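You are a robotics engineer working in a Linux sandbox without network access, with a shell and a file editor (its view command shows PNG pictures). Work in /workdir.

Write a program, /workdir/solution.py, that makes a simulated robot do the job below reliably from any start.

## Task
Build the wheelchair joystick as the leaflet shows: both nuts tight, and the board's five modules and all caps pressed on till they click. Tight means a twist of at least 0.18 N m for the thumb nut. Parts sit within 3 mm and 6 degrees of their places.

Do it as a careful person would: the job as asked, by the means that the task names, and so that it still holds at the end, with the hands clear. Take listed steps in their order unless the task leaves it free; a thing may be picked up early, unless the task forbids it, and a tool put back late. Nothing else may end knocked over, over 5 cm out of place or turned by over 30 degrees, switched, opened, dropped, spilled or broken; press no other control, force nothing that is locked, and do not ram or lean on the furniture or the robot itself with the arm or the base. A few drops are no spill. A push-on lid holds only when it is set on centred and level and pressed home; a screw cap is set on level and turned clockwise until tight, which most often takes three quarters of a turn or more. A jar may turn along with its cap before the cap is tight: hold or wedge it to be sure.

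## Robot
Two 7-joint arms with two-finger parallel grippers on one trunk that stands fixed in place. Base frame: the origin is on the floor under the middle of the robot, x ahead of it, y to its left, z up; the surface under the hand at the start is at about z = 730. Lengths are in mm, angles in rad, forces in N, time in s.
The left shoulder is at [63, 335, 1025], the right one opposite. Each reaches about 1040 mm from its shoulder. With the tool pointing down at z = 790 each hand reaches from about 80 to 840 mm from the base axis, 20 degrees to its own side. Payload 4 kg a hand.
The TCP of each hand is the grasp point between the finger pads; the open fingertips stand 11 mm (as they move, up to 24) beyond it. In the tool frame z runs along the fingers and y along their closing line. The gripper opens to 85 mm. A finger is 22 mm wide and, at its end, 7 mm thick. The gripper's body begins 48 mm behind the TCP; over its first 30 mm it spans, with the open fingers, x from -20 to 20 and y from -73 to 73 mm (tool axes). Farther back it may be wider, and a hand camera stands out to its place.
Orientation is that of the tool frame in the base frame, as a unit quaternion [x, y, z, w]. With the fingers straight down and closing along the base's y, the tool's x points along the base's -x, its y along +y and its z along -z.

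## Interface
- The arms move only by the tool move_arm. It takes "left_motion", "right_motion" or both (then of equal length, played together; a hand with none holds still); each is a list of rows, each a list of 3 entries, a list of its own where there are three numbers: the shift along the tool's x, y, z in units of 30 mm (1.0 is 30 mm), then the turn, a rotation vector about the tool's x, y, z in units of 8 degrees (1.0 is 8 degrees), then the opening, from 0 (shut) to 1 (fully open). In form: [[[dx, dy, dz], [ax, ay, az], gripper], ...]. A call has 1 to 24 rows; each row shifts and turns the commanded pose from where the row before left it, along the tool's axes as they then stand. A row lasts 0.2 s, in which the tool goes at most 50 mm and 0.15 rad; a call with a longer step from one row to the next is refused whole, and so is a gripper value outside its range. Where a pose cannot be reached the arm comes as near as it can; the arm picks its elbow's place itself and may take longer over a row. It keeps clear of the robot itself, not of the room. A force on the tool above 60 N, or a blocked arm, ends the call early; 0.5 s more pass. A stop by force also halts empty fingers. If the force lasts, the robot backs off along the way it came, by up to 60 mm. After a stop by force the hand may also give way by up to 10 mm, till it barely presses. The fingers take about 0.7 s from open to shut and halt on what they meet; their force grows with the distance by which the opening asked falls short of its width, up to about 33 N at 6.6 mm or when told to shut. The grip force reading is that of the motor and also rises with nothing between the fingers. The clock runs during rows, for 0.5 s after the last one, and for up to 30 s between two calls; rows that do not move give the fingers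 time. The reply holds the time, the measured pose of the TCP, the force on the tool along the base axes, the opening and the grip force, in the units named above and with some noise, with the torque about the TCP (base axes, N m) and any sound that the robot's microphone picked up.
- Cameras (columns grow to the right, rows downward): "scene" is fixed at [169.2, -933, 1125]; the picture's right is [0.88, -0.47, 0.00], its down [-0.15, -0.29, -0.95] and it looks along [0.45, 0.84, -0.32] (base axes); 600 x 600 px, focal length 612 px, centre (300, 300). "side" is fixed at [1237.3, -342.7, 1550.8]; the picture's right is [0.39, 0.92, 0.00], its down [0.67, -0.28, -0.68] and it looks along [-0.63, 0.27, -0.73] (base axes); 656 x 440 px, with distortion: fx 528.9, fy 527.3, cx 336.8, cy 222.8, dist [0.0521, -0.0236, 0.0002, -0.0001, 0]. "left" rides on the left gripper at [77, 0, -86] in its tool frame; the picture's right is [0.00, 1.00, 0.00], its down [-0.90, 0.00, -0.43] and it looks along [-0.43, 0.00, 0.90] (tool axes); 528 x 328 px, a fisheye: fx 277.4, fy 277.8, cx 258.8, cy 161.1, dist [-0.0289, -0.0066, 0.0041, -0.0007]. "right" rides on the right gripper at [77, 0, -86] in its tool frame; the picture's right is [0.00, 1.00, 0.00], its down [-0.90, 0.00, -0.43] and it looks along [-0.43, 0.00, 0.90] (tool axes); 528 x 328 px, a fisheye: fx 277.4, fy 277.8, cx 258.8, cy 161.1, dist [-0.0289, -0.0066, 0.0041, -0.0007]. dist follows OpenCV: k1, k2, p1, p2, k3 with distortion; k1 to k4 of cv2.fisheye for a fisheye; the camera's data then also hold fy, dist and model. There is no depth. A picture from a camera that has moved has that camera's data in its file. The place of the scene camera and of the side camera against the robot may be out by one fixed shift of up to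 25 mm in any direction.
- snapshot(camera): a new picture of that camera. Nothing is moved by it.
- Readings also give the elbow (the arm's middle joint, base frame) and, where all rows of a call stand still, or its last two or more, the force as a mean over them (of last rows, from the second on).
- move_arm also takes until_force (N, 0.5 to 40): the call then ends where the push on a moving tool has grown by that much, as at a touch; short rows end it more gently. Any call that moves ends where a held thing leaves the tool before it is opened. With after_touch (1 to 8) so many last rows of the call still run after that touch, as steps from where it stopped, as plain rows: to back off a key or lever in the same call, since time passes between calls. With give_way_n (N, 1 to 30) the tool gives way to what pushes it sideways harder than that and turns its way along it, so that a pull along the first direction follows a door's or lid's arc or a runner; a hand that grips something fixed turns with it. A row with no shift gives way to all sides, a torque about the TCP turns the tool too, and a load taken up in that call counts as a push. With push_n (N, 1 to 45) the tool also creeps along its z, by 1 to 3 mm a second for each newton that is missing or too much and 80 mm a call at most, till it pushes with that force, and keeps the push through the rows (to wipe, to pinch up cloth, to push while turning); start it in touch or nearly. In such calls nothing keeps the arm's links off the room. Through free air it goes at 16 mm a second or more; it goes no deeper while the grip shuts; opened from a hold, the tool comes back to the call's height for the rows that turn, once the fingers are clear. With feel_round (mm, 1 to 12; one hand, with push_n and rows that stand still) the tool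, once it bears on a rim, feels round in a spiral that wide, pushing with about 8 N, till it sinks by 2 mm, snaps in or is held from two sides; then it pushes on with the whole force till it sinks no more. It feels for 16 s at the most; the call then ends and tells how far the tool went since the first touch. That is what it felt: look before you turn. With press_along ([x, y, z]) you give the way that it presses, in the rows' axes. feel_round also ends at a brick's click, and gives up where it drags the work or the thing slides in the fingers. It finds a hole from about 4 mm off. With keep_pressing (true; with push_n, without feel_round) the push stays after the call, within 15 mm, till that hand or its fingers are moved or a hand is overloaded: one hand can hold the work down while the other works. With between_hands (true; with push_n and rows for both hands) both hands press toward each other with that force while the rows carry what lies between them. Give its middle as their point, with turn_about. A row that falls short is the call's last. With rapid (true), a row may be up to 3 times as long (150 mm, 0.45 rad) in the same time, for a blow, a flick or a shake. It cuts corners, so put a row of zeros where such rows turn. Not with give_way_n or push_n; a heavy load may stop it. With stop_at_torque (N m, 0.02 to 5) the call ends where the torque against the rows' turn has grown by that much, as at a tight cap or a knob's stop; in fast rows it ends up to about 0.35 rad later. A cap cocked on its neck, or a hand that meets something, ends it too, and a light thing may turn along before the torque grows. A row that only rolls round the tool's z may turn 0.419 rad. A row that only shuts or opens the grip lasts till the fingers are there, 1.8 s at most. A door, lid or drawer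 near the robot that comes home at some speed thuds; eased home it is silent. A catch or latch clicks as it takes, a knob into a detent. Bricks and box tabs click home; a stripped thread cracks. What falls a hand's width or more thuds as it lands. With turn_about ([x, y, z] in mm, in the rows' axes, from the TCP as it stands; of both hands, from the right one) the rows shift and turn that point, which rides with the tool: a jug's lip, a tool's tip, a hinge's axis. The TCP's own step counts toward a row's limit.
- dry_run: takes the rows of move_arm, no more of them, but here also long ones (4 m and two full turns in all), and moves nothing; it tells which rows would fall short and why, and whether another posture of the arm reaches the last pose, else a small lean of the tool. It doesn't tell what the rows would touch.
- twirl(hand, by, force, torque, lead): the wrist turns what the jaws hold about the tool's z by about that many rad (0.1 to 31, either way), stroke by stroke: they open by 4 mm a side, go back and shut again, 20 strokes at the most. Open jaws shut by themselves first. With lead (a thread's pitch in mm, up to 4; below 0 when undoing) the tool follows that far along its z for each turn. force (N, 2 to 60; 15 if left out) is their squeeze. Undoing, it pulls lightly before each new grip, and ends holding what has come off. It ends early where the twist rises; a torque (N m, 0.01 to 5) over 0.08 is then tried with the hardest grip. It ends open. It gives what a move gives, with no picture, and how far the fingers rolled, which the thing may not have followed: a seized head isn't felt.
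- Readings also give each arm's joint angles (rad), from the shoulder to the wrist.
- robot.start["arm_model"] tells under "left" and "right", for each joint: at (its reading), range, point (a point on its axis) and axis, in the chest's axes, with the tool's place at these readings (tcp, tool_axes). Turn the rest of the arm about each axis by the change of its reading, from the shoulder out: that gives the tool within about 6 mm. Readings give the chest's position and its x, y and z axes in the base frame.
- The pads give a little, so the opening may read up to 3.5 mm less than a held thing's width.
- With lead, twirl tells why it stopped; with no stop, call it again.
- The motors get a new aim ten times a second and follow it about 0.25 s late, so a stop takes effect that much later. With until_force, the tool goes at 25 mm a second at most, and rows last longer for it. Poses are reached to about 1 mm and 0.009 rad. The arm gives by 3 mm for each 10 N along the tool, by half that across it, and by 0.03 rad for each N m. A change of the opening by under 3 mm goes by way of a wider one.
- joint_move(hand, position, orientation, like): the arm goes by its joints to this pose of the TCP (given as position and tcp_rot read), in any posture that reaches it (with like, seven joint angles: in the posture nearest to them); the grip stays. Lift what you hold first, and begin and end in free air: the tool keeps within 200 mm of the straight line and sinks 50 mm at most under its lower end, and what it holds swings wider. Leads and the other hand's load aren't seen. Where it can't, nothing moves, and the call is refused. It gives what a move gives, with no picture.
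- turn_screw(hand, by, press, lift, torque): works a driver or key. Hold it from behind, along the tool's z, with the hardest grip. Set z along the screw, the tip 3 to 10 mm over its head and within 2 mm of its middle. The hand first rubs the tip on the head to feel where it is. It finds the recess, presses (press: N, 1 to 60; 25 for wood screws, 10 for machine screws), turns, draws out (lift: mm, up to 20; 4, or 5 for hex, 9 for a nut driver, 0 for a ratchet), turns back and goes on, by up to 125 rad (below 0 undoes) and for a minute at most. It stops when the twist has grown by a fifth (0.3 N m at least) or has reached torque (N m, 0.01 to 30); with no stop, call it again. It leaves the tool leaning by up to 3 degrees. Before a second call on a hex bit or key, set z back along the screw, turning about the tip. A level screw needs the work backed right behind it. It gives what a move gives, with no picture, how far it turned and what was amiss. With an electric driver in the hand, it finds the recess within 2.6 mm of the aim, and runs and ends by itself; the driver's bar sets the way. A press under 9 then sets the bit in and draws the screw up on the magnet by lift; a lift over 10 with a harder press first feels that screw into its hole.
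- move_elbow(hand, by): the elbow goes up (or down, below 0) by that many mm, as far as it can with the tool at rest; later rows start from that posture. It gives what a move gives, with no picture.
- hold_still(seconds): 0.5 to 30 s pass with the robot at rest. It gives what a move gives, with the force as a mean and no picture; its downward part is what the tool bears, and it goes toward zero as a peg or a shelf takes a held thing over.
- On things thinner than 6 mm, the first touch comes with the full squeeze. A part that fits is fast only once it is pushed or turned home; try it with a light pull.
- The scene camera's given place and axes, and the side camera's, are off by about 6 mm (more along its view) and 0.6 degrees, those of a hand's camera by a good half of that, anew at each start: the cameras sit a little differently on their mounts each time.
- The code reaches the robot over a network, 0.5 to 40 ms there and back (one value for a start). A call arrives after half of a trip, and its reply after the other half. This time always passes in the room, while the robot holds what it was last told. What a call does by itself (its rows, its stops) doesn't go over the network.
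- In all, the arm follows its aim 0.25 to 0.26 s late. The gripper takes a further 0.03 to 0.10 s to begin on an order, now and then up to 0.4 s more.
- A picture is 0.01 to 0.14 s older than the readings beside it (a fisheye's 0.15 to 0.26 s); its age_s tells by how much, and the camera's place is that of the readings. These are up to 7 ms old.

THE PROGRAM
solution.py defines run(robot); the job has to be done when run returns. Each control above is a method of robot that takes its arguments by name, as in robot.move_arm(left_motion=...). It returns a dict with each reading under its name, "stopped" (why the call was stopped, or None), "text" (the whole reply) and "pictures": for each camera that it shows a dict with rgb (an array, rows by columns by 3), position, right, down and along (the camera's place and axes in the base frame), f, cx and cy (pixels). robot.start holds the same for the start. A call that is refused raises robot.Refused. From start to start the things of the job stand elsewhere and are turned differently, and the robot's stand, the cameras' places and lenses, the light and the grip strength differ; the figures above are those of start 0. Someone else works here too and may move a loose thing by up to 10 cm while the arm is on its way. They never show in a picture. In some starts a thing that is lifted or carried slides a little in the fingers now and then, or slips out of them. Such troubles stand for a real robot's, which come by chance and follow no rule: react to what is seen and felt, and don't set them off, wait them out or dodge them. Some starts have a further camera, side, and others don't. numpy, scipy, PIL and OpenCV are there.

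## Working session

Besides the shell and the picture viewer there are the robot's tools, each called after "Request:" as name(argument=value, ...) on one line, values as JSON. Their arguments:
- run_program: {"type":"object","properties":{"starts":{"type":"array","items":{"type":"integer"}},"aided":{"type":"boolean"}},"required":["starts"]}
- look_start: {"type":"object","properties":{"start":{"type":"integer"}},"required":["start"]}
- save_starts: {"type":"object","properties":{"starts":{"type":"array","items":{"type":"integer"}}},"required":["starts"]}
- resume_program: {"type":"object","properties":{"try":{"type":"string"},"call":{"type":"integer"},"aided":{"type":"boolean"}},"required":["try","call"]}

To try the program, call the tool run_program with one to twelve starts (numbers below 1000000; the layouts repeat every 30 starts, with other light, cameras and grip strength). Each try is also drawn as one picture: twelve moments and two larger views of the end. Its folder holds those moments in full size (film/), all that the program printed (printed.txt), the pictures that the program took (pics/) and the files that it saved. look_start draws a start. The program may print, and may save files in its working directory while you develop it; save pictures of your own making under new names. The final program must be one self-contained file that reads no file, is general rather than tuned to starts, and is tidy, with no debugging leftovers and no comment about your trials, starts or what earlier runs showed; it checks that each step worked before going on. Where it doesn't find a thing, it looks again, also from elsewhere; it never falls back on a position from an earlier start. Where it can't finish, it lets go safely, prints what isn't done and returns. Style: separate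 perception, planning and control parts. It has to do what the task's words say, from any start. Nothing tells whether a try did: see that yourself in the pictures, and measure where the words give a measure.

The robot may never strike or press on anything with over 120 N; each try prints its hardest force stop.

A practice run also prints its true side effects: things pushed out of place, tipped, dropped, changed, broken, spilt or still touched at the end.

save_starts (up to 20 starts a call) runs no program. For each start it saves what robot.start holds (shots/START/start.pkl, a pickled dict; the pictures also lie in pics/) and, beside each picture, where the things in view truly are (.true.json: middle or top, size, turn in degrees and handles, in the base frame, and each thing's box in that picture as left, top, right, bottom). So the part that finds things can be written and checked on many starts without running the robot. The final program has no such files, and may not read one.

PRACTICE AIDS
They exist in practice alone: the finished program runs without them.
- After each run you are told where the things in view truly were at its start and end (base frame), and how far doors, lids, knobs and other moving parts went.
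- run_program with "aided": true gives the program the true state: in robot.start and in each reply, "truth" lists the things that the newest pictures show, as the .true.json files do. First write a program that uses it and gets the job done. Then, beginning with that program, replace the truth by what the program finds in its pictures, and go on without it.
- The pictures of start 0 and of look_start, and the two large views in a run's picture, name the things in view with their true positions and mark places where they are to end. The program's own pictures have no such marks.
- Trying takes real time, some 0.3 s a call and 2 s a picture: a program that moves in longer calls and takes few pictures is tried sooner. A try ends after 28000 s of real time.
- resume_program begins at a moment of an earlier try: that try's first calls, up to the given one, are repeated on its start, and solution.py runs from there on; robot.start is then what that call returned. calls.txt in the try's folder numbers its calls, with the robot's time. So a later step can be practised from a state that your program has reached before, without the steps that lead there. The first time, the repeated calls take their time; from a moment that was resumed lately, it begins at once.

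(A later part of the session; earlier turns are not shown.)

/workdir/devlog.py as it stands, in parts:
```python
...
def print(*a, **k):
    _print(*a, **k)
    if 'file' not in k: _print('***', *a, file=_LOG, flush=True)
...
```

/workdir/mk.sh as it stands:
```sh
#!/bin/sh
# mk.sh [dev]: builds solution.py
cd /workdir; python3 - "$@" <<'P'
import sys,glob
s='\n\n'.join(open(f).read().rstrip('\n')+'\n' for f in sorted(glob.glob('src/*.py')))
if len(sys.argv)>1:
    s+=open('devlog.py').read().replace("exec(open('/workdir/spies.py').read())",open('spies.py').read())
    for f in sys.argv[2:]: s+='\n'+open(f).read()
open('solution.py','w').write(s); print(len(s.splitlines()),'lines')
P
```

```bash
cd /workdir && cat src/50_plan.py
```

```text
# ======================================================================================
# Planning: reach, clearance, grasps, free places and routes
# ======================================================================================

SIDES = {"left": 1, "right": -1}
DOWNWARD = np.diag([-1.0, 1.0, -1.0, 1.0])
LOOK_BACK = 60.0                    # how far behind a grasp the hand stands to look at the part
WORK_PLACE = np.array([480.0, 0.0])  # where both arms reach well
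QUARTER_TURNS = [(-0.55, math.pi / 2), (0.98, -math.pi / 2)]     # the tool's pitch at the grasp, and its change
TOPPLINGS = [(0, 1.0), (0, -1.0)]                                # the tool's pitch, and how far it then leans aside
NUT_RISE, NUT_SPARE = 2.0, 8.0      # how much higher and wider than on a tight nut the fingers stand between strokes
NO_WAY = math.inf


def tool_pose(position, yaw, tilt=(0, 0, 0)):
    """The tool pointing down, at yaw 0 with its camera towards the robot, then tilted."""
    return rigid(position, tilt) @ pose(yaw=yaw) @ DOWNWARD


def tool_angles(T):
    axis = np.array([T[1, 2], -T[0, 2], 0.0])
    tilt = unit(axis) * math.atan2(np.linalg.norm(axis), -T[2, 2])
    return yaw_of(rigid(turn=-tilt) @ T @ DOWNWARD), tilt


def backed(T, distance):
    return T @ pose(z=-distance)


def parking(hand):
    return tool_pose((400, 520 * SIDES[hand], 980), 2.2 * SIDES[hand])


def wrist_of(hand, T):
    """Where the wrist is, seen from the shoulder."""
    return T[:3, 3] - 310 * T[:3, 2] - (63, 335 * SIDES[hand], 1025)


def bearing_of(hand, T):
    return math.atan2(*wrist_of(hand, T)[1::-1])


def roll_of(hand, T):
    """The turn of the tool against the arm, which must stay between 0 and a full turn."""
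    return (tool_angles(T)[0] - bearing_of(hand, T)) % (2 * math.pi)


def strain(hand, T):
    """How awkward a pose of the tool is for an arm: 0 at ease, NO_WAY out of reach."""
    reach, across = np.linalg.norm(wrist_of(hand, T)), -SIDES[hand] * T[1, 3]
    if not 265 < reach < 712 or across > min(300, T[0, 3] - 130):
        return NO_WAY
    roll = abs(wrap(roll_of(hand, T)))
    if roll < (2.4 if T[2, 0] > 0.75 else 0.25):
        return NO_WAY
    return max(0, reach - 650) / 60 + max(0, 330 - reach) / 40 + max(0, across - 100) / 100 + 4 * max(0, 0.7 - roll)


def hand_bodies(opening, load=()):
    """The shapes that move with the tool, with their poses in its frame."""
    return [(hand_shape(round(opening)), np.eye(4)), (wrist_shape(), np.eye(4)), *load]


def clearance(bodies, T, obstacles, most):
    """How near the bodies come to the obstacles with the tool at T, up to most."""
    for (body, local), (shape, at) in itertools.product(bodies, obstacles):
        most = gap(shape, at, body, T @ local, most)
        if most <= 0:
            break
    return most


def cleared(bodies, T, obstacles, margin, direction=UP):
    """T, moved along direction till the bodies are clear of the obstacles by margin."""
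    while (room := clearance(bodies, T, obstacles, margin)) < margin:
        T = shifted(T, direction * max(3, margin - room))
    return T


def working_cost(hand, T, width, obstacles, back):
    """The cost of working at T and as far as back behind it, and an opening that has room there."""
    cost = max(strain(hand, T), strain(hand, backed(T, back)))
    if cost == NO_WAY:
        return NO_WAY, width
    options, shut = [], clearance(hand_bodies(width), T, obstacles, 3)
    if shut < 1:
        return NO_WAY, width
    for spare, narrowness in ((14, 0), (9, 0.7), (5, 1.5)):
        room = clearance(hand_bodies(width + spare), T, obstacles, 8)
        options.append((narrowness + 8 / room - 1 if room > 1 else NO_WAY, width + spare))
        if room > 5:
            break
    crowding, opening = min(options)
    return cost + crowding + 3 / shut - 1, opening


@dataclass
class Stop:
    """A pose of the tool at which a part is gripped or let go, with the opening of the fingers there."""
    cost: float
    tool: np.ndarray
    opening: float
    place: np.ndarray               # the pose of the part there
    stroke: float = 0.0             # how far the tool has room to turn clockwise from there, at a nut


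@dataclass
class Transfer:
    """A way to move a part: to its seat if there is no spot, else to that spot on the table."""
    part: Part
    hand: str
    pick: Stop
    hold: np.ndarray                # the part in the tool frame
    width: float
    spot: Stop = None


def holds_of(part, floor, pitch=0.0, to_seat=True):
    """The ways to hold an upright part that stands at that height: its pose in the tool frame, width and cost."""
    sine = math.sin(pitch)
    usable = [grip for grip in part.grips if floor + grip.height > TABLE and not (grip.y and to_seat)]
    for (rank, grip), flip in itertools.product(enumerate(usable), (0, math.pi)):
        if flip and not (part.period or grip.x):
            continue
        tips = pose(grip.x, grip.y, grip.height + 11 * abs(sine), grip.yaw + flip) @ pose(-11 * sine * math.cos(pitch))
        yield inverse(backed(tips @ tilted(pitch) @ DOWNWARD, finger_tip(grip.width))), grip.width, 2 * rank


def stops_at(hand, poses, hold, width, obstacles, back):
    """The usable stops for a part at any of the poses, the cheapest first."""
    stops = []
    for T in poses:
        cost, opening = working_cost(hand, T @ inverse(hold), width, obstacles, back)
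        if cost < NO_WAY:
            stops.append(Stop(cost, T @ inverse(hold), opening, T))
    return sorted(stops, key=lambda stop: stop.cost)


def seat_stops(scene, hand, part, hold, width):
    """The stops at the seat of a part, from which it can also be lifted clear of the assembly."""
    seat = scene.base.pose @ part.seat
    over_stick = abs(part.seat[0, 3] - STICK_X) < part.shape.high[0]
    back = max(LOOK_BACK, over_stick * (scene.base.shape.high[2] + 16 - part.seat[2, 3]))
    if not part.thread:
        return stops_at(hand, part.equivalents(seat), hold, width, scene.shapes(part), back)
    first, stroke = plan_stroke(scene, hand, shifted(seat @ inverse(hold), NUT_RISE * UP), width + NUT_SPARE)
    stops = stops_at(hand, [pose(*seat[:3, 3], yaw_of(first @ hold))], hold, width, scene.shapes(part), back)
    return [replace(stop, opening=width + NUT_SPARE, stroke=stroke) for stop in stops if stroke > 0.6]


def cheapest_pair(hand, picks, places):
    """The cost of the best pick and place, counting the turn of the wrist between them, and the pick."""
    rolls = [[roll_of(hand, stop.tool) for stop in stops] for stops in (picks, places)]
    return min(((pick.cost + place.cost + 0.15 * abs(a - b), pick) for pick, a in zip(picks, rolls[0])
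                for place, b in zip(places, rolls[1])), key=lambda pair: pair[0], default=(NO_WAY, None))


def plan_transfer(scene, part, handicaps):
    """How to take a part to its seat, or else what to move first so that this can be done; None if nothing helps.

    handicaps tells for each hand what its use adds to the cost.
    """
    if part.perched:
        return plan_salvage(scene, part, handicaps) or plan_clearing(scene, part, handicaps)
    if not seats_in_reach(scene.base.pose, 705):
        return plan_base_move(scene, handicaps)
    if lean_of(part.pose) > 0.3:
        return plan_righting(scene, part, handicaps) or plan_clearing(scene, part, handicaps)
    obstacles = scene.shapes(part)

    @lru_cache
    def seatings(floor):
        return [(hand, hold, width, cost, places) for hand in HANDS for hold, width, cost in holds_of(part, floor)
                if (places := seat_stops(scene, hand, part, hold, width))]

    def direct(T, handicaps):
        options = []
        for hand, hold, width, extra, places in seatings(T[2, 3]):
            picks = stops_at(hand, part.equivalents(T), hold, width, obstacles, LOOK_BACK)
            cost, pick = cheapest_pair(hand, picks, places)
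            options.append((cost + extra + handicaps[hand], Transfer(part, hand, pick, hold, width)))
        return min(options, key=lambda option: option[0], default=(NO_WAY, None))

    cost, transfer = direct(part.pose, handicaps)
    if cost < NO_WAY:
        return transfer
    if not seatings(TABLE):
        return plan_base_move(scene, handicaps)
    least = min(extra + places[0].cost for *_, extra, places in seatings(TABLE))
    ferry = plan_ferry(scene, part, handicaps, (scene.base.pose @ part.seat)[:2, 3],
                       lambda T: direct(T, dict.fromkeys(HANDS, 0))[0] < least + 1.7)
    return ferry or plan_clearing(scene, part, handicaps)


def seats_in_reach(T, limit):
    """Whether, with the base at T, each of its ends is within the reach of an arm."""
    return all(any(290 < np.linalg.norm(wrist_of(hand, tool_pose(apply(T, (x, 0, z)), 0))) < limit for hand in HANDS)
               for x, z in ((STUD_X, 140), (-STUD_X, 140), (STICK_X, 170), (0, 160)))


def plan_base_move(scene, handicaps):
    here = scene.base.pose[:2, 3]
    return plan_ferry(scene, scene.base, handicaps, WORK_PLACE,
                      lambda T: seats_in_reach(T, 685) and math.dist(T[:2, 3], here) > 15)


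def plan_clearing(scene, part, handicaps):
    """How to take a neighbour out of the way that leaves the hand no room at a part."""
    def apart(other, T):
        return gap(other.shape, T, part.shape, part.pose, 70)

    others = [other for other in scene.loose() if other is not part and other.pose is not None]
    for other in sorted(others, key=lambda other: apart(other, other.pose)):
        if apart(other, other.pose) < 60 and lean_of(other.pose) < 0.3:
            if transfer := plan_ferry(scene, other, handicaps, other.pose[:2, 3], lambda T: apart(other, T) >= 70):
                return transfer
    return None


def plan_ferry(scene, part, handicaps, goal, suits):
    """How to take a part to a free spot near goal that suits; the tool is pitched or rolled if need be."""
    obstacles, transfers = scene.shapes(part), []
    if part is scene.base:
        obstacles += [(shape, T) for shape, T in scene.assembly(None) if T[2, 3] + shape.high[2] > TABLE + 70]
    for pitch, roll in itertools.product((0, 0.27, -0.27, 0.52, 0.79), (0, 0.13, -0.13)):
        if transfers and transfers[0].pick.cost < 2 * abs(pitch) + 20 * abs(roll):
            continue
        for hand, (hold, width, extra) in itertools.product(HANDS, holds_of(part, TABLE, pitch, False)):
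            tips = pose(z=finger_tip(width))
            rolled = pose(z=abs(roll) * width / 2) @ tips @ rigid(turn=(roll, 0, 0)) @ inverse(tips) @ hold
            for pick in stops_at(hand, part.equivalents(part.pose), rolled, width, obstacles, LOOK_BACK)[:1]:
                pick.cost += extra + handicaps[hand] + 2 * abs(pitch) + 20 * abs(roll)
                transfers.append(Transfer(part, hand, pick, hold, width))
        transfers.sort(key=lambda transfer: transfer.pick.cost)
    for transfer in transfers[:4]:
        transfer.spot = plan_spot(scene, part, transfer.hand, transfer.hold, transfer.width,
                                  shifted(part.pose, UP * (TABLE - part.pose[2, 3])), goal, suits)
        if transfer.spot:
            return transfer
    return None


def plan_salvage(scene, part, handicaps):
    """How to take a part that has fallen onto the assembly to the table, in whatever grip has room."""
    obstacles, T, options = scene.shapes(part), part.pose, []
    holds = [(hold, width, cost + 2 * abs(pitch), same, pose(*T[:2, 3], TABLE, yaw_of(same)))
             for pitch in (0, 0.3, -0.3) for hold, width, cost in holds_of(part, T[2, 3], pitch, False)
             for same in part.equivalents(T) if lean_of(T) < 0.6]
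    holds += [(hold, width, cost + 3, T, shifted(part.resting(T), [*T[:2, 3], 0])) for hold, width, cost in pinches(part, T)]
    for hand, (hold, width, cost, at, lying) in itertools.product(HANDS, holds):
        for pick in stops_at(hand, [at], hold, width, obstacles, LOOK_BACK):
            if apply(pick.tool, hand_shape(round(pick.opening)).points)[:, 2].min() > TABLE + 1:
                options.append((pick.cost + cost + handicaps[hand], Transfer(part, hand, pick, hold, width), lying))
    for _, transfer, lying in sorted(options, key=lambda option: option[0])[:3]:
        transfer.spot = plan_spot(scene, part, transfer.hand, transfer.hold, transfer.width, lying, T[:2, 3])
        if transfer.spot:
            return transfer
    return None


def section(part, T, frame):
    """The lower and upper limits, in an upright frame, of that slice of a part at T which a finger's width covers."""
    points = apply(inverse(frame) @ T, part.shape.edges(1e4 * T[2, :3])[0])
    points = points[np.abs(points[:, 0]) < 11]
    return points.min(0), points.max(0)


def pinches(part, T):
    """Ways to take a part at T, however it is turned, from above: its pose in the tool frame, width and cost."""
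    centre = apply(T, [*part.shape.middle[:2], min(part.shape.middle[2], 18)])
    frames = [pose(*centre, yaw) for yaw in np.arange(0, 6.28, math.pi / 12)]
    lows, highs = map(np.array, zip(*(section(part, T, frame) for frame in frames)))
    widths = (highs - lows)[:, 1]
    for frame, low, width, before, after in zip(frames, lows, widths, np.roll(widths, 1), np.roll(widths, -1)):
        if width < min(before + 0.3, after + 0.3, 70):
            for share, pitch in itertools.product((0.8, 0.4, 0), (0, 0.4, -0.4)):
                tips = frame @ pose(0, low[1] + width / 2, share * low[2]) @ tilted(pitch) @ DOWNWARD
                yield inverse(backed(tips, finger_tip(width))) @ T, width, 3 * (0.8 - share) + 2 * abs(pitch)


def toppling_holds(part, T, pitch, turn):
    """Ways to hold a long fallen part at T by its top, and to lean it aside till it will fall nearer to upright.

    Gives the part's pose in the tool frame, its width, and its pose when it is let go.
    """
    length = T[:3, np.argmax(part.shape.high)]
    after = part.resting(rigid(turn=turn * length * (1.35 if T[2, 2] < -0.5 else 1)) @ T)
    if turn and after[2, 2] < T[2, 2] + 0.5:
        return
    for flip in (0, math.pi):
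        frame = pose(*apply(T, part.shape.middle), math.atan2(length[1], length[0]) + flip)
        low, high = section(part, T, frame)
        width, tips = high[1] - low[1], frame @ pose(0, (low[1] + high[1]) / 2, high[2] - 12) @ tilted(pitch) @ DOWNWARD
        hold = inverse(backed(tips, finger_tip(width))) @ T
        lowest = apply(after @ inverse(hold), hand_shape(round(width + 14)).points)[:, 2].min()
        yield hold, width, shifted(after, [*T[:2, 3], max(0, TABLE + 10 - lowest)])


def turning_holds(part, T, pitch, turn):
    """Ways to hold a fallen part at T with the tool at that pitch, and to turn it about the fingers' closing line.

    Gives the part's pose in the tool frame, its width, and its pose when it lies on the table again.
    """
    middle, widths = apply(T, part.shape.middle), {grip.yaw: grip.width for grip in part.grips}
    for same, (yaw, width), flip in itertools.product(part.equivalents(T), widths.items(), (0, math.pi)):
        closing = (same @ pose(yaw=yaw + flip))[:3, 1]
        after = part.resting(rigid(turn=turn * closing) @ T)
        if abs(closing[2]) > 0.1 or (turn and after[2, 2] < T[2, 2] + 0.5):
            continue
        tips = pose(*middle, math.atan2(-closing[0], closing[1])) @ tilted(pitch) @ DOWNWARD @ pose(z=6)
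        for lying in (np.eye(4), after @ inverse(T)):
            lowest = apply(lying @ tips, [(-11, 0, 0), (11, 0, 0)])[:, 2].min()
            tips = shifted(tips, lying[2, :3] * max(0, TABLE + 2 - lowest))
        yield inverse(backed(tips, finger_tip(width))) @ T, width, shifted(after, [*T[:2, 3], 0])


def plan_righting(scene, part, handicaps):
    """How to turn a fallen part a quarter nearer to upright, or else to lay it where that can be done."""
    obstacles, long = scene.shapes(part), part.shape.high[:2].max() > 40
    holds, turns = (toppling_holds, TOPPLINGS) if long else (turning_holds, QUARTER_TURNS)

    def picks(T, ways):
        return [(pick.cost + abs(pitch), Transfer(part, hand, pick, hold, width), after)
                for pitch, turn in ways for hold, width, after in holds(part, T, pitch, turn)
                for hand in HANDS for pick in stops_at(hand, [T], hold, width, obstacles, LOOK_BACK)]

    def suits(T):
        return any(cost < 1.5 for cost, *_ in picks(T, turns[:1 + long]))

    for ways, test in ((turns, lambda T: True), ([(0, 0), (0.35, 0)], suits)):
        options = sorted(picks(part.pose, ways), key=lambda option: option[0] + handicaps[option[1].hand])
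        for _, transfer, after in options[:3]:
            transfer.spot = plan_spot(scene, part, transfer.hand, transfer.hold, transfer.width, after, WORK_PLACE, test)
            if transfer.spot:
                return transfer
    return None


def plan_spot(scene, part, hand, hold, width, start, goal, suits=lambda T: True):
    """A stop at which the hand can set a part down on free table, lying as at start, on its way to goal."""
    obstacles, (x, y) = scene.shapes(part), np.mgrid[250:900:20, -600:600:20].reshape(2, -1)
    order = np.argsort(np.hypot(x - start[0, 3], y - start[1, 3]) + 1.3 * np.hypot(x - goal[0], y - goal[1]))
    yaws = math.pi / 6 * np.array([0, 1, -1, 2, -2, 3, -3, 4, -4, 5, -5, 6])
    load, stance = [(part.shape, hold)], shifted(start, [*-start[:2, 3], 0])
    for bodies, margin, dearest in ((load + hand_bodies(width), 25, 1.5), (load, 14, 5)):
        for i, yaw in itertools.product(order, yaws):
            T = pose(x[i], y[i], 0, yaw) @ stance
            tool = T @ inverse(hold)
            if any(cv2.pointPolygonTest(scene.area, corner[:2], False) < 0 for corner in apply(T, part.shape.corners)):
                continue
            if strain(hand, tool) < dearest and clearance(bodies, tool, obstacles, margin) >= margin:
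                cost, opening = working_cost(hand, tool, width, obstacles, LOOK_BACK)
                if cost < dearest and suits(T):
                    return Stop(cost, tool, opening, T)
    return None


def plan_vantages(scene, hand, point, distance, bodies):
    """Poses from which the camera of a hand sees the point from about that far, the easiest first."""
    obstacles, options = scene.shapes(), []
    for pitch, yaw in itertools.product((0, 0.35, 0.7), np.arange(0, 6.28, math.pi / 6)):
        T = backed(pose(*point[:2], TABLE, yaw) @ tilted(pitch) @ DOWNWARD, distance)
        if strain(hand, T) < NO_WAY and clearance(bodies, T, obstacles, 20) >= 20:
            options.append((strain(hand, T) + 2 * pitch, T))
    return sorted(options, key=lambda option: option[0])


def plan_seat_view(scene, hand, tool, bodies):
    """A pose near a seat, where the tool will be, from which the camera sees it past the held part."""
    shape, hold = bodies[-1]
    half_x, half_y = np.abs(apply(hold, shape.corners)).max(0)[:2]
    shifts = [(0, side * (half_y + 50 + 0.35 * half_x)) for side in (1, -1)]
    options = []
    for penalty, (dx, dy) in zip((1, 1, 0, 2), shifts + [(-half_x - 18, 0), (0, 0)] * int(half_x < 40)):
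        T = cleared(bodies, backed(tool, 25) @ pose(dx, dy), scene.shapes(), 24)
        T[2, 3] = max(T[2, 3], TABLE + 3 * half_x ** 0.8)
        options.append((penalty + min(strain(hand, T), 10), T))
    return min(options, key=lambda option: option[0])[1]


def plan_stroke(scene, hand, tool, opening):
    """The longest turn of the tool about the upright through its TCP that has room: its first pose and its size."""
    step, bodies, obstacles = 0.1, hand_bodies(opening), scene.shapes()
    bearing = bearing_of(hand, tool)
    poses = [tool_pose(tool[:3, 3], bearing + roll) for roll in np.arange(5.4, 0.85, -step)]
    runs, count = ndimage.label([clearance(bodies, T, obstacles, 4) >= 4 for T in poses])
    longest = max((np.flatnonzero(runs == run + 1) for run in range(count)), key=len, default=[0])[:34]
    return poses[longest[0]], step * (len(longest) - 1)


def sweep(hand, start, roll, goal, step):
    """Poses one row apart on the straight way to goal; the tool turns the way that its wrist allows."""
    (yaw0, tilt0), (yaw1, tilt1) = tool_angles(start), tool_angles(goal)
    about = roll_of(hand, goal) - roll + bearing_of(hand, goal) - bearing_of(hand, start)
    turn = about + wrap(yaw1 - yaw0 - about)
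    shift = goal[:3, 3] - start[:3, 3]
    count = math.ceil(max(1, np.linalg.norm(shift) / step, (abs(turn) + np.linalg.norm(tilt1 - tilt0)) / 0.14))
    return [tool_pose(start[:3, 3] + share * shift, yaw0 + share * turn, tilt0 + share * (tilt1 - tilt0))
            for share in np.linspace(0, 1, count + 1)]


def plan_route(scene, hand, start, roll, goal, bodies, margin=16):
    """Poses that lead to goal clear of everything; a load is carried as low as that allows."""
    loaded, obstacles, routes = len(bodies) > 2, scene.shapes() + scene.hideouts(), []
    line = sweep(hand, start, roll, goal, 30 if loaded else 42)
    far = math.dist(start[:2, 3], goal[:2, 3]) > 60
    for bow in (0, 90, 180, -70, 270):
        path, needed = [], []
        for share, T in zip(np.linspace(0, 1, len(line)), line):
            T = shifted(T, (-bow * math.sin(math.pi * share), 0, 0))
            lowest = min(apply(T @ local, body.corners)[:, 2].min() for body, local in bodies)
            lift = TABLE + (25 if loaded else 100 * far) - lowest
            T = cleared(bodies, shifted(T, UP * (lift if loaded and far else max(lift, 0))), obstacles, margin)
            path.append(T)
            needed.append(T[2, 3])
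        needed = ndimage.maximum_filter1d(needed, 3)
        heights = np.minimum(np.maximum.accumulate(needed), np.maximum.accumulate(needed[::-1])[::-1])
        path = [shifted(T, UP * (z - T[2, 3])) for T, z in zip(path, heights)]
        reaches = np.array([np.linalg.norm(wrist_of(hand, T)) for T in path])
        excess = max(0, heights.max() - max(start[2, 3], goal[2, 3], TABLE + 170))
        cost = abs(bow) + 3 * excess + 40 * (max(0, reaches.max() - 720) + max(0, 255 - reaches.min()))
        routes.append((cost, path + [goal]))
        if cost < abs(bow) + 60 or not far:
            break
    return min(routes, key=lambda route: route[0])[1]


def spread_out(hand, vantages, count, roll):
    """So many easy vantages whose rolls lie well apart, in the order that suits a wrist at roll."""
    chosen = []
    for _ in range(min(count, len(vantages))):
        def merit(vantage):
            apart = min((abs(wrap(roll_of(hand, vantage[1]) - roll_of(hand, T))) for T in chosen), default=0)
            return 2 * min(apart, 5 / count) - vantage[0] - 0.1 * abs(roll_of(hand, vantage[1]) - roll)
        chosen.append(max(vantages, key=merit)[1])
    return sorted(chosen, key=lambda T: abs(roll_of(hand, T) - roll))


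def plan_calibration(scene, hand, things, bodies):
    """Three vantages round the place, within easy reach, that has the most to show."""
    def interest(point):
        near = sum(math.sqrt(thing.shape.radius) * math.exp(-(math.dist(thing.pose[:2, 3], point) / 110) ** 2)
                   for thing in things)
        return near / (1 + 3 * strain(hand, tool_pose((*point, TABLE + 150), math.pi)))
    point = max(itertools.product(range(380, 640, 30), range(-450, 451, 30)), key=interest)
    vantages = spread_out(hand, plan_vantages(scene, hand, point, 150, bodies), 3, math.pi - SIDES[hand] * 1.5)
    aside = [cleared(bodies, T @ pose(*shift), scene.shapes(), 20) for T, shift in zip(vantages, ((0, 55), (45, 0), (0, -55)))]
    return [T if strain(hand, T) < NO_WAY else centred for T, centred in zip(aside, vantages)]
```

```bash
cd /workdir && sed -n 1,260p src/70_job.py
```

```text
# ======================================================================================
# The job
# ======================================================================================

OVERVIEWS = ((520, -40), (580, 190), (540, 420))    # x, and y towards the hand's own side
OVERVIEW_HEIGHT = 1060.0
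NUDGES = [(0, 0, 0), (0.8, 0, 0), (-0.4, 0.7, 0), (-0.4, -0.7, 0), (0, 0, 0)]    # for a part that catches on the stick
ATTEMPTS = 20                                       # grips for one part
TIGHT = 0.2                                         # the twist, in N m, that a nut is tested with


class Failure(Exception):
    """The job cannot be finished."""


class Job:
    def __init__(self, robot):
        readings = dict(robot.start)
        self.arms = {hand: Arm(robot, hand, readings) for hand in HANDS}
        self.arm, self.scene, self.refusal = self.arms["right"], Scene(), robot.Refused
        self.shaken = False                         # something may have knocked the assembly

    # ---- getting about

    def travel(self, goal, opening=None, rest=0, margin=None):
        arm = self.arm
        if arm.cramped:
            arm.unwind(parking(arm.hand))
        bodies = hand_bodies(max(arm.width, opening)) if opening else arm.bodies
        route = plan_route(self.scene, arm.hand, arm.pose, arm.roll, goal, bodies, margin or (23 if arm.load else 18))
        if opening and opening != arm.opening:
            arm.move(route[:1], 25)
            arm.opening, route = opening, route[1:]
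        arm.move(route, 30 if arm.load else 48, rest)

    def park(self):
        self.travel(parking(self.arm.hand))

    def use(self, hand):
        if hand != self.arm.hand:
            self.park()
            self.arm = self.arms[hand]

    def withdraw(self, distance=LOOK_BACK):
        """Draws the hand straight back till it is clear of everything, and comes to rest."""
        arm = self.arm
        T = arm.pose
        arm.move([cleared(arm.bodies, backed(T, distance), self.scene.shapes(), 8, -T[:3, 2])], 20, rest=3)

    # ---- finding things

    def overview(self):
        """Pictures of the whole table: each hand takes those of its own side, then makes room."""
        views = {}
        other = next(hand for hand in HANDS if hand != self.arm.hand)
        for hand, places in ((self.arm.hand, OVERVIEWS[2:]), (other, OVERVIEWS), (self.arm.hand, OVERVIEWS[1::-1])):
            self.arm = self.arms[hand]
            for x, y in places:
                self.travel(tool_pose((x, y * SIDES[hand], OVERVIEW_HEIGHT), math.pi / 2 * SIDES[hand]), 85, rest=3)
                views.setdefault(hand, []).append(self.arm.look())
        return views

    def search_table(self, views):
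        scene, table = self.scene, Map(sum(views.values(), []), (620, -30), (400, 700))
        scene.leaflet.pose = table.leaflet()
        search(table, scene, [part for part in scene.loose() if part.pose is None])
        return table

    def survey(self):
        """Finds everything, and calibrates each camera on a group of parts that it sees from three sides."""
        scene, views = self.scene, self.overview()
        for hand in HANDS:
            calibrate_tint(views[hand])
        self.search_table(views)
        for hand in sorted(HANDS, key=lambda hand: hand != self.arm.hand):
            self.use(hand)
            things = [part for part in scene.parts if part.pose is not None]
            for T in plan_calibration(scene, hand, things, self.arm.bodies):
                self.travel(T, rest=3)
                views[hand].append(self.arm.look())
            if calibrate(views[hand], things) > 0.6:
                raise Failure(f"the {hand} camera could not be calibrated")
        if any(part.pose is None for part in scene.parts):
            self.search_table(views)
        places = [part.pose[:2, 3] for part in scene.parts if part.pose is not None]
        scene.area = cv2.convexHull(np.float32(places))
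        scene.note_rest()

    def looks(self, place, distance, count):
        """Yields pictures of a place from so many sides."""
        options = {hand: plan_vantages(self.scene, hand, place, distance, hand_bodies(85)) for hand in HANDS}
        self.use(min(HANDS, key=lambda h: options[h][0][0] + (h != self.arm.hand) if options[h] else NO_WAY))
        for T in spread_out(self.arm.hand, options[self.arm.hand], count, self.arm.roll):
            self.travel(T, 85, rest=3)
            yield self.arm.look()

    def look_round(self, part, place, radius, distance, bar=SEEN):
        """Looks for a part on the table within radius of a place; tells whether it was found."""
        views = []
        for view in self.looks(place, distance, 2):
            views.append(view)
            search(Map(views, place, (radius + part.shape.radius,) * 2), self.scene, [part], bar)
            if part.pose is not None:
                return True
        return False

    def assembly_views(self, place):
        """Three pictures of the assembly near a place, and whether they show the base; its pose is refined by them."""
        base = self.scene.base
        along = np.clip(apply(inverse(base.pose), place)[0], -60, 60)
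        views = list(self.looks(apply(base.pose, (along, 0, 0)), 170, 3))
        starts = [base.pose] + [T for view in views if (T := track_base(view, self.scene)) is not None]
        base.pose, share = max((fit(views, base.shape, T, self.scene.shapes(base), (2, 2, 0, 0, 0, 0.02))
                                for T in starts), key=lambda found: found[1])
        return views, share > 0.4

    def look_on_assembly(self, part, bar):
        """Looks whether a part that was dropped lies on the assembly or leans against it; tells whether it does."""
        scene = self.scene
        if part is scene.base or not part.lifted or scene.base.pose is None:
            return False
        if (np.abs(apply(inverse(scene.base.pose), part.last_place)[:2]) - (160, 70) > part.shape.radius).any():
            return False
        on_table, part.pose = part.pose, None
        views, _ = self.assembly_views(part.last_place)
        if not part.clicks and on_its_seat(views, scene, part):
            part.on_stud = bool(part.thread)
            if part.lies_loose:
                scene.attach(part)
            return True
        score, T = find_perched(views, scene, part)
        part.perched = score - 0.06 * part.doubts(T) > bar
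        part.pose = T if part.perched else on_table
        return part.perched

    def seek(self, part):
        """Looks for a part round its last place, on the assembly, all over the table, and at whatever might be it."""
        scene, base = self.scene, self.scene.base
        if part.last_place is not None and self.look_round(part, part.last_place, 150, 190):
            if part.lifted and part is not base and gap(part.shape, part.pose, base.shape, base.pose, 3) < 1:
                self.look_on_assembly(part, PERCHED)
            return
        if self.look_on_assembly(part, PERCHED):
            return
        self.park()
        table = self.search_table(self.overview())
        if part.pose is None:
            places = hints(table, scene, part)
            if not (any(self.look_round(part, at, 60, 110) for at in places)
                    or self.look_on_assembly(part, FAINTLY_PERCHED)
                    or any(self.look_round(part, at, 60, 110, FAINT) for at in places)):
                raise Failure(f"the {part.name} was not found")

    def inspect(self):
        """Looks whether the base, and what lies loose on it, is still in place; tells whether it is."""
        scene = self.scene
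        views, seen = self.assembly_views(apply(scene.base.pose, (STICK_X, 0, 0)))
        if not seen:
            scene.base.lose(refuted=True)
            return False
        self.shaken = False
        thrown = [part for part in scene.exposed() if not on_its_seat(views, scene, part)]
        for part in thrown:
            print(f"The {part.name} is off its seat.")
            scene.detach(part)
        return not thrown

    def measure(self, view, part):
        """Measures a part in a view; tells whether it was there."""
        T = locate(view, self.scene, part)
        if T is None:
            part.lose(refuted=True)
        else:
            part.pose, part.last_place = T, None if part.last_place is None else T[:3, 3]
            self.scene.note_rest()
        return T is not None

    # ---- handling parts

    def plan(self, part, change_cost):
        transfer = plan_transfer(self.scene, part, {hand: change_cost * (hand != self.arm.hand) for hand in HANDS})
        if transfer is None:
            part.lose(refuted=True)
            raise Setback(f"no way was found to reach the {part.name}")
        return transfer

    def size_up(self, wanted):
        """Looks closely at the wanted part, or at what has to be moved first; returns the transfer for that."""
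        transfer = self.plan(wanted, 0.5)
        scene, part = self.scene, transfer.part
        self.use(transfer.hand)
        arm, tool, opening = self.arm, transfer.pick.tool, transfer.pick.opening
        self.travel(cleared(hand_bodies(opening), backed(tool, LOOK_BACK), scene.shapes(), 18, -tool[:3, 2]), opening, 3)
        if part.perched:
            return transfer
        view = arm.look()
        self.measure(view, part)
        review(view, scene)
        for needed in (part, wanted, scene.base):
            if needed.pose is None:
                raise Setback(f"the {needed.name} has been moved")
        transfer = self.plan(wanted, 3)
        if transfer.hand != arm.hand or transfer.part is not part:
            raise Setback(f"the {part.name} has to be reached in another way")
        return transfer

    def pick(self, transfer):
        """Grips the part of a transfer and lifts it."""
        arm, scene, part, tool, opening = self.arm, self.scene, transfer.part, transfer.pick.tool, transfer.pick.opening
        above = cleared(hand_bodies(opening), backed(tool, 12), scene.shapes(), 8, -tool[:3, 2])
        self.travel(above, opening, 2, margin=7)
        if arm.advance(backed(tool, 3), 5, 4):
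            raise Setback(f"the fingers met something beside the {part.name}")
        if part.perched:
            arm.advance(tool, 1.5, 4)
            least, most = max(4, 0.6 * transfer.width), transfer.width + 4
        else:
            arm.move([tool], 5, rest=3)
            view = arm.look()
            if not still_there(view, scene, part):
                raise Setback(f"the {part.name} is not between the fingers")
            least, most = transfer.width - 1.8, transfer.width + 1.8 + 18 * abs(tool[2, 1])
        error = (inverse(arm.pose) @ part.pose - inverse(tool) @ part.pose)[:3, 3]
        arm.set_opening(0, 2)
        if not least < arm.width < most:
            if not part.perched:
                self.tell_apart(view, part)
            raise Setback(f"the fingers did not shut on the {part.name}")
        place = transfer.spot.place if transfer.spot else pose(*part.pose[:2, 3], TABLE, yaw_of(part.pose))
        hold, width = shifted(transfer.hold, error * (1, 0, 1)), min(arm.width, transfer.width + 1.3)
        arm.load = Load(part, hold, width, place, askew=part.perched)
        self.shaken |= part.perched
        part.take_up()
        arm.move([shifted(arm.pose, 22 * UP)], 11)

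    def tell_apart(self, view, part):
        """Swaps a part for one that looks like it and has the width that the fingers have found."""
        for other in self.scene.loose():
            if other is not part and not other.period and abs(other.grips[0].width - self.arm.width) < 0.8:
                if match(view, other.shape, [part.pose], 3, light=0.8)[0] > 0.85:
                    part.pose, other.pose = other.pose, part.pose
                    return

    def set_down(self, spot):
        """Sets the held part down on the table at that stop."""
        arm, scene, load = self.arm, self.scene, self.arm.load
        self.travel(cleared(arm.bodies, shifted(spot.tool, 30 * UP), scene.shapes(), 8), rest=2)
        arm.advance(shifted(spot.tool, -8 * UP), 3, 3)
        arm.let_go(spot.opening)
        load.part.pose, load.part.last_place = spot.place, spot.place[:3, 3]
        self.withdraw()
        if load.askew or all(abs(T[2, 2] - spot.place[2, 2]) > 0.05 for T in load.part.stances()):
            load.part.lose()

    def aim(self, part):
        """Measures the seat of the held part; returns the stop there and the way off the seat."""
        arm, scene, load = self.arm, self.scene, self.arm.load
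        stops = seat_stops(scene, arm.hand, part, load.hold, load.width)
        if not stops:
            raise Setback(f"the seat of the {part.name} cannot be reached")
```

```bash
cd /workdir && sed -n 261,510p src/70_job.py
```

```text
        stop = min(stops, key=lambda stop: stop.cost + 0.15 * abs(roll_of(arm.hand, stop.tool) - arm.roll))
        on_seat = inverse(scene.base.pose @ part.seat) @ stop.tool
        self.travel(plan_seat_view(scene, arm.hand, stop.tool, arm.bodies), rest=3)
        view = arm.look()
        found = locate(view, scene, scene.base)
        if found is None:
            self.shaken = True
            raise Setback("the base is not where it was")
        scene.base.pose = found
        seat, way_off = measure_seat(view, scene, part)
        return replace(stop, tool=pose(*seat[:3, 3] + UP * part.thread, yaw_of(seat)) @ on_seat), way_off

    def seat(self, part):
        """Lowers the held part onto its seat; returns the stop there."""
        arm = self.arm
        for _ in range(2):
            stop, way_off = self.aim(part)
            high, above = (cleared(arm.bodies, shifted(stop.tool, margin * way_off), self.scene.shapes(), margin, way_off)
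                           for margin in (21, 7))
            self.travel(high, rest=2, margin=19)
            if not arm.advance(above, 5, 4):
                arm.settle(above)
            for count, nudge in enumerate(NUDGES if part.on_stick else NUDGES[:1]):
                tool = shifted(stop.tool, nudge)
                if count:
                    arm.move([shifted(tool, (arm.pose[2, 3] - tool[2, 3] + 4) * way_off)], 2, rest=2)
                if self.start_nut(stop) if part.thread else self.lower(part, tool, way_off):
                    return stop
            self.withdraw(10)
        if part.dropped:
            part.uprightness = -4.0
        raise Setback(f"the {part.name} did not go onto its seat")

    def touch_down(self, tool, way_off=UP):
        """Goes down to a little beyond tool, ever more gently; tells whether something was touched."""
        arm = self.arm
        return arm.advance(shifted(tool, 4 * way_off), 2.5, 2.5) or arm.advance(shifted(tool, -5 * UP), 1.2, 2)

    def lower(self, part, tool, way_off):
        """Goes down to tool, and works the part in where it catches; tells whether it is home."""
        arm = self.arm

        def height():
            return arm.pose[2, 3] - tool[2, 3]

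        def home():
            return arm.sounds[-1:] == ["snap"] if part.clicks else -4 < height() < part.slack

        def push(force):
            arm.advance(shifted(arm.pose, -UP * (max(height(), 0) + 3 + 0.6 * force)), 1.2, force)

        arm.sounds.clear()
        if not self.touch_down(tool, way_off) or height() > part.rim[1]:
            return home() and part.clicks
        if not home():
            push(12 if part.clicks else 5)
        if part.on_stick and height() > part.rim[0] + 2:
            return False
        if not home() and part.period and height() > 2:
            arm.wiggle_in()
        if not home() and height() > part.rim[0] and not part.on_stick:
            arm.feel_in()
        for force in (16, 22) * part.clicks:
            if not home():
                push(force)
        return home()

    def start_nut(self, stop):
        """Sets the held nut on its stud and gives it a first turn; tells whether it is down, or holds a light pull."""
        arm, angle = self.arm, min(stop.stroke, 1.1)
        if not self.touch_down(stop.tool) or arm.pose[2, 3] > stop.tool[2, 3] + 14:
            return False
        for angles, force in (([angle], 4), ([-angle, angle], 7)):
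            arm.twist_in(angles, force)
            if arm.pose[2, 3] < stop.tool[2, 3] + 2.2:
                return True
        return arm.advance(shifted(arm.pose, 6 * UP), 1, 2.5)

    def reach_nut(self, part):
        """Takes an open hand down round a nut that is on its stud; returns the stop there."""
        hold, width, _ = next(holds_of(part, TABLE))
        options = [(stop, hand) for hand in HANDS for stop in seat_stops(self.scene, hand, part, hold, width)]
        if not options:
            raise Failure(f"the {part.name} cannot be reached")
        stop, hand = min(options, key=lambda option: option[0].cost)
        stop.tool, part.on_stud = shifted(stop.tool, UP * part.thread), False
        self.use(hand)
        self.travel(backed(stop.tool, LOOK_BACK), stop.opening, rest=2)
        if self.arm.advance(stop.tool, 5, 4):
            raise Setback(f"the fingers met something beside the {part.name}")
        return stop

    def screw_down(self, part, stop):
        """Turns a nut that stands between the open fingers down its thread, stroke by stroke, till it is tight."""
        arm, stroke, wide = self.arm, stop.stroke, stop.opening
        first = shifted(stop.tool, UP * (NUT_RISE - part.thread))
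        arm.move([first], 5, rest=2)
        arm.settle(first, 0.7)
        turned = 0.0
        while turned < 2 * math.pi * part.thread / THREAD_PITCH + 25:
            stopped, angle = self.stroke(first, stroke, wide, stop_at_torque=0.1)
            turned += max(2 * stopped, angle)
            if stopped and self.tighten(first, stroke, wide):
                return
        raise Failure(f"the {part.name} did not get tight")

    def stroke(self, first, angle, wide, **options):
        """Grips, turns clockwise, opens and turns back to first; tells whether and after how far it was stopped."""
        arm = self.arm
        stopped = arm.turn(angle, 0, **options)
        if arm.width < wide - 14:
            raise Setback("the nut is no longer between the fingers")
        turned = roll_of(arm.hand, first) - roll_of(arm.hand, arm.pose)
        arm.turn(-turned or 0.01, wide)
        return stopped, turned

    def tighten(self, first, stroke, wide):
        """Turns a seated nut till the fingers slip on it, more often with a weak grip; tells whether it is tight."""
        for _ in range(round(np.interp(self.arm.strength, (24, 34), (12, 3)))):
            self.stroke(first, min(stroke, 2.4), wide)
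        tight = self.arm.meets_twist(TIGHT, min(stroke, 1.2))
        self.arm.move([first], 5, rest=1)
        return tight

    def fit(self, part, stop):
        """Lets go of a part on its seat, screws it down if it is a nut, and looks at the result."""
        self.arm.let_go(stop.opening)
        if part.thread:
            self.screw_down(part, stop)
        self.scene.attach(part)
        self.withdraw()
        view = self.arm.look()
        if self.measure(view, self.scene.base) and part.lies_loose and not on_its_seat([view], self.scene, part):
            self.scene.detach(part)
            raise Setback(f"the {part.name} is not on its seat")

    def recover(self):
        """Draws back after a setback and sets down what the hand still holds."""
        arm = self.arm
        if arm.load:
            self.withdraw(15)
            load, here = arm.load, arm.pose[:2, 3]
            part, start = load.part, shifted(load.place, [*here - load.place[:2, 3], 0])
            spot = plan_spot(self.scene, part, arm.hand, load.hold, load.width, start, here)
            if spot is None:
                raise Failure(f"there is no room to set the {part.name} down")
            self.set_down(spot)
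        else:
            arm.set_opening(max(arm.opening, arm.width + 8) if arm.opening < arm.width else arm.opening)
            if not arm.fell_short:
                self.withdraw(30)

    def advance_part(self, part):
        """Takes the next step with a part: finds it, moves it or what is in its way, or fits it."""
        for needed in (self.scene.base, part):
            if needed.pose is None:
                self.seek(needed)
        if part.fitted or self.shaken and not part.perched and not self.inspect():
            return
        if part.on_stud:
            self.fit(part, self.reach_nut(part))
            return
        transfer = self.size_up(part)
        self.pick(transfer)
        if transfer.spot is None:
            self.fit(part, self.seat(part))
        else:
            self.set_down(transfer.spot)
            if part.perched:
                part.lose()

    def assemble(self):
        """Fits the parts in their order, and goes on after setbacks."""
        troubled = False
        while waiting := self.scene.loose()[1:]:
            part = waiting[0]
            part.attempts += 1
            if part.attempts > ATTEMPTS:
                raise Failure(f"the {part.name} could not be fitted")
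            try:
                if troubled:
                    self.recover()
                troubled = False
                self.advance_part(part)
                if part.fitted:
                    print(f"Fitted the {part.name}.")
            except Setback as setback:
                print(f"Setback: {setback}.")
                self.shaken |= part.pose is None and part.lifted
                if part.perched:
                    part.lose(refuted=True)
                troubled = True

    def straighten_handle(self):
        """Looks at the handle, which turns freely on the stick, and sets it across the base again if need be."""
        scene, handle = self.scene, self.scene.part("handle")
        hold, width, _ = next(holds_of(handle, TABLE))
        for _ in range(3):
            arm, seat = self.arm, scene.base.pose @ handle.seat
            vantages = plan_vantages(scene, arm.hand, seat[:3, 3], 190, arm.bodies)
            self.travel(min(vantages, key=lambda v: v[0] + 0.3 * abs(roll_of(arm.hand, v[1]) - arm.roll))[1], 60, rest=3)
            view = arm.look()
            if not self.measure(view, scene.base):
                self.seek(scene.base)
                continue
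            T = measure_turned(view, scene, handle)
            turn = wrap(yaw_of(T) - yaw_of(scene.base.pose), math.pi)
            if abs(turn) < 0.05:
                return
            stops = stops_at(arm.hand, handle.equivalents(T), hold, width, scene.shapes(scene.base), LOOK_BACK)
            if stops:
                self.travel(backed(stops[0].tool, LOOK_BACK), width + 14)
                arm.advance(stops[0].tool, 5, 4)
                arm.turn(turn, width - 2, rest=1)
                arm.let_go(width + 14)
                self.withdraw()
        raise Failure("the handle does not stand across the base")

    def build(self):
        self.survey()
        self.assemble()
        self.straighten_handle()

    def leave(self):
        """Sets down what the hand still holds, and takes it out of the way."""
        for step in (self.recover, self.recover, self.park):
            if self.arm.load or step == self.park:
                try:
                    step()
                except (Failure, Setback, self.refusal) as failure:
                    print(f"While leaving: {failure}.")


def run(robot):
    job = Job(robot)
    try:
        job.build()
        print("The joystick is built.")
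    except (Failure, Setback, robot.Refused) as failure:
        missing = [part.name for part in job.scene.loose()[1:]]
        print(f"Stopped: {failure}. Not fitted: {', '.join(missing) or 'nothing'}.")
    job.leave()
```

```bash
cd /workdir && cat ed.py devlog.py && awk 'length>120 {print FILENAME":"FNR": "length}' src/*.py && ./mk.sh && python3 -m pyflakes solution.py; python3 - <<'P'
import ast,re
s=open('/workdir/solution.py').read()
t=ast.parse(s)
names=set()
for n in ast.walk(t):
    if isinstance(n,(ast.FunctionDef,ast.ClassDef)): names.add(n.name)
for n in t.body:
    if isinstance(n,ast.Assign):
        for m in ast.walk(n.targets[0]):
            if isinstance(m,ast.Name): names.add(m.id)
for n in ast.walk(t):
    if isinstance(n,ast.Attribute) and isinstance(n.ctx,ast.Store): names.add(n.attr)
print([n for n in sorted(names) if len(re.findall(r'\b'+n+r'\b',s))<2])
P
```

```text
def sub(path,old,new,count=1):
    p='/workdir/src/'+path; s=open(p).read()
    assert s.count(old)>=1,(path,old[:60])
    assert count!=1 or s.count(old)==1,('many',path,old[:60])
    open(p,'w').write(s.replace(old,new))
def between(path,start,end,new):
    """replaces from start up to (not including) end"""
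    p='/workdir/src/'+path; s=open(p).read(); i=s.index(start); j=len(s) if end is None else s.index(end,i+1)
    open(p,'w').write(s[:i]+new+s[j:])


# ---------------------------------------------------------------- development logging
import pickle as _pk, sys as _sys, time as _time, traceback as _tb
_LOG = open('log.txt', 'w'); _PICS = open('views.pkl', 'wb'); _MOVES = open('moves.pkl', 'wb'); _S = dict(job=None, n=0, calls=0, t=0)
def log(*a):
    print(*a, file=_LOG, flush=True)
def _where(skip=2):
    f = _sys._getframe(skip); names = []
    while f and len(names) < 6:
        n = f.f_code.co_name
        if n in ('build', '_build', 'run', 'assemble'): break
        if n not in ('play', 'advance_part', '_wrapped', 'call', '<genexpr>', '_chaos_play', '_chaos_look', '_chaos_advance'): names.append(n)
        f = f.f_back
    return '.'.join(names[::-1])
def _f(v, n=1): return '[' + ' '.join('%.*f' % (n, x) for x in v) + ']'
class _Robot:
    def __init__(s, r): s.r = r; s.start = r.start; s.Refused = r.Refused
    def __getattr__(s, name):
        def call(**kw):
            rep = getattr(s.r, name)(**kw); _S['calls'] += 1
            h = 'left' if 'left_motion' in kw or kw.get('camera') == 'left' or kw.get('hand') == 'left' else 'right'
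            _S['t'] = rep.get('t', _S['t'])
            if name == 'snapshot':
                job = _S['job']; arm = job.arms.get(kw['camera']); sc = job.scene; pic = dict(rep['pictures'][kw['camera']])
                pic['rgb'] = cv2.imencode('.png', pic['rgb'])[1]
                if arm:
                    pic.update(tcp=arm.reading('position'), width=min(85., arm.width), hand=h, name=_where(), truth=rep.get('truth', []), t=_S['t'], call=_S['calls'],
                           mount=arm.mount.pose.copy(), load=(arm.load.part.name, arm.load.hold.copy()) if arm.load else None,
                           belief={p.name: p.pose for p in (*sc.parts, sc.rest, sc.leaflet)}, fitted=[p.name for p in sc.parts if p.fitted])
                    _pk.dump(pic, _PICS); _PICS.flush()
                log('#%d t%.0f PIC %d %s %s' % (_S['calls'], _S['t'], _S['n'], h, _where())); _S['n'] += 1; _S['truth'] = rep.get('truth', [])
            else:
                _pk.dump(dict(name=name, kw=kw, where=_where(), hand=h, aim=_S.get('aim'), rep={k: v for k, v in rep.items() if k not in ('pictures',)}), _MOVES); _MOVES.flush()
                o = ' '.join('%s=%s' % (k, round(v, 2) if isinstance(v, float) else v) for k, v in kw.items() if 'motion' not in k)
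                extra = [l for l in rep['text'].splitlines() if l.startswith('heard') or 'short' in l or 'felt' in l]
                R = Rotation.from_quat(rep[h + '_tcp_rot']).as_matrix()
                log('#%d t%.0f %s %s r%d %s p%s y%.2f w%.1f F%s Tz%.2f %s %s' % (_S['calls'], _S['t'], h[0], _where(), len(kw.get(h + '_motion', [])), o, _f(rep[h + '_position']) + (' e' + _f(rep[h + '_position'] - _S['aim'][:3, 3]) if _S.get('aim') is not None and np.linalg.norm(rep[h + '_position'] - _S['aim'][:3, 3]) < 15 else ''),
                    math.atan2(-R[1, 0], -R[0, 0]), rep[h + '_gripper_width'], _f(rep.get(h + '_mean force', rep[h + '_wrist_force'])), rep[h + '_wrist_torque'][2],
                    'STOP ' + rep['stopped'][:150] if rep['stopped'] else '', ' | '.join(extra)[:300]))
            return rep
        return call
def _spy(name, show):
    old = globals()[name]
    def _wrapped(*a, **k):
        t = _time.process_time(); out = old(*a, **k)
        try: log('   >', name, show(out, *a, **k), 'cpu %.1f' % (_time.process_time() - t))
        except Exception as e: log('   >', name, 'logerr', repr(e))
        return out
    globals()[name] = _wrapped
def _p(T): return 'None' if T is None else '%s yaw %.1f lean %.1f' % (_f(T[:3, 3]), math.degrees(yaw_of(T)), math.degrees(lean_of(T)))
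def _true(T):
    if T is None: return ''
    t = min(_S.get('truth') or [None], key=lambda t: t and math.dist(t['centre'][:2], T[:2, 3]) + 0.3 * abs(t['foot_top_z'][0] - T[2, 3]))
    return '' if t is None else 'TRUE %s %s z%.0f yaw %.0f tilt %.0f' % (t['name'], _f(t['centre'][:2], 0), t['foot_top_z'][0], t['yaw'], t['tilt'])
exec(open('/workdir/spies.py').read())
_print = print
def print(*a, **k):
    _print(*a, **k)
    if 'file' not in k: _print('***', *a, file=_LOG, flush=True)
_init = Job.__init__
def _job_init(self, robot): _init(self, robot); _S['job'] = self
Job.__init__ = _job_init
_rows = Arm.rows
def _arm_rows(self, poses, step): _S['aim'] = poses[-1]; return _rows(self, poses, step)
Arm.rows = _arm_rows
_run = run
def run(robot):
    try: _run(_Robot(robot))
    except Exception: print(_tb.format_exc())
    print('time %.0f calls %d pics %d cpu %.0f' % (_S['t'], _S['calls'], _S['n'], _time.process_time()))
src/20_parts.py:218: 121
src/20_parts.py:307: 126
src/32_find.py:23: 124
src/32_find.py:152: 125
src/36_fallen.py:13: 123
src/50_plan.py:249: 125
src/50_plan.py:333: 121
src/50_plan.py:447: 127
src/60_control.py:117: 121
src/70_job.py:193: 121
src/70_job.py:278: 122
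src/70_job.py:461: 121
2403 lines
['__post_init__']
python3.13: No module named pyflakes
```

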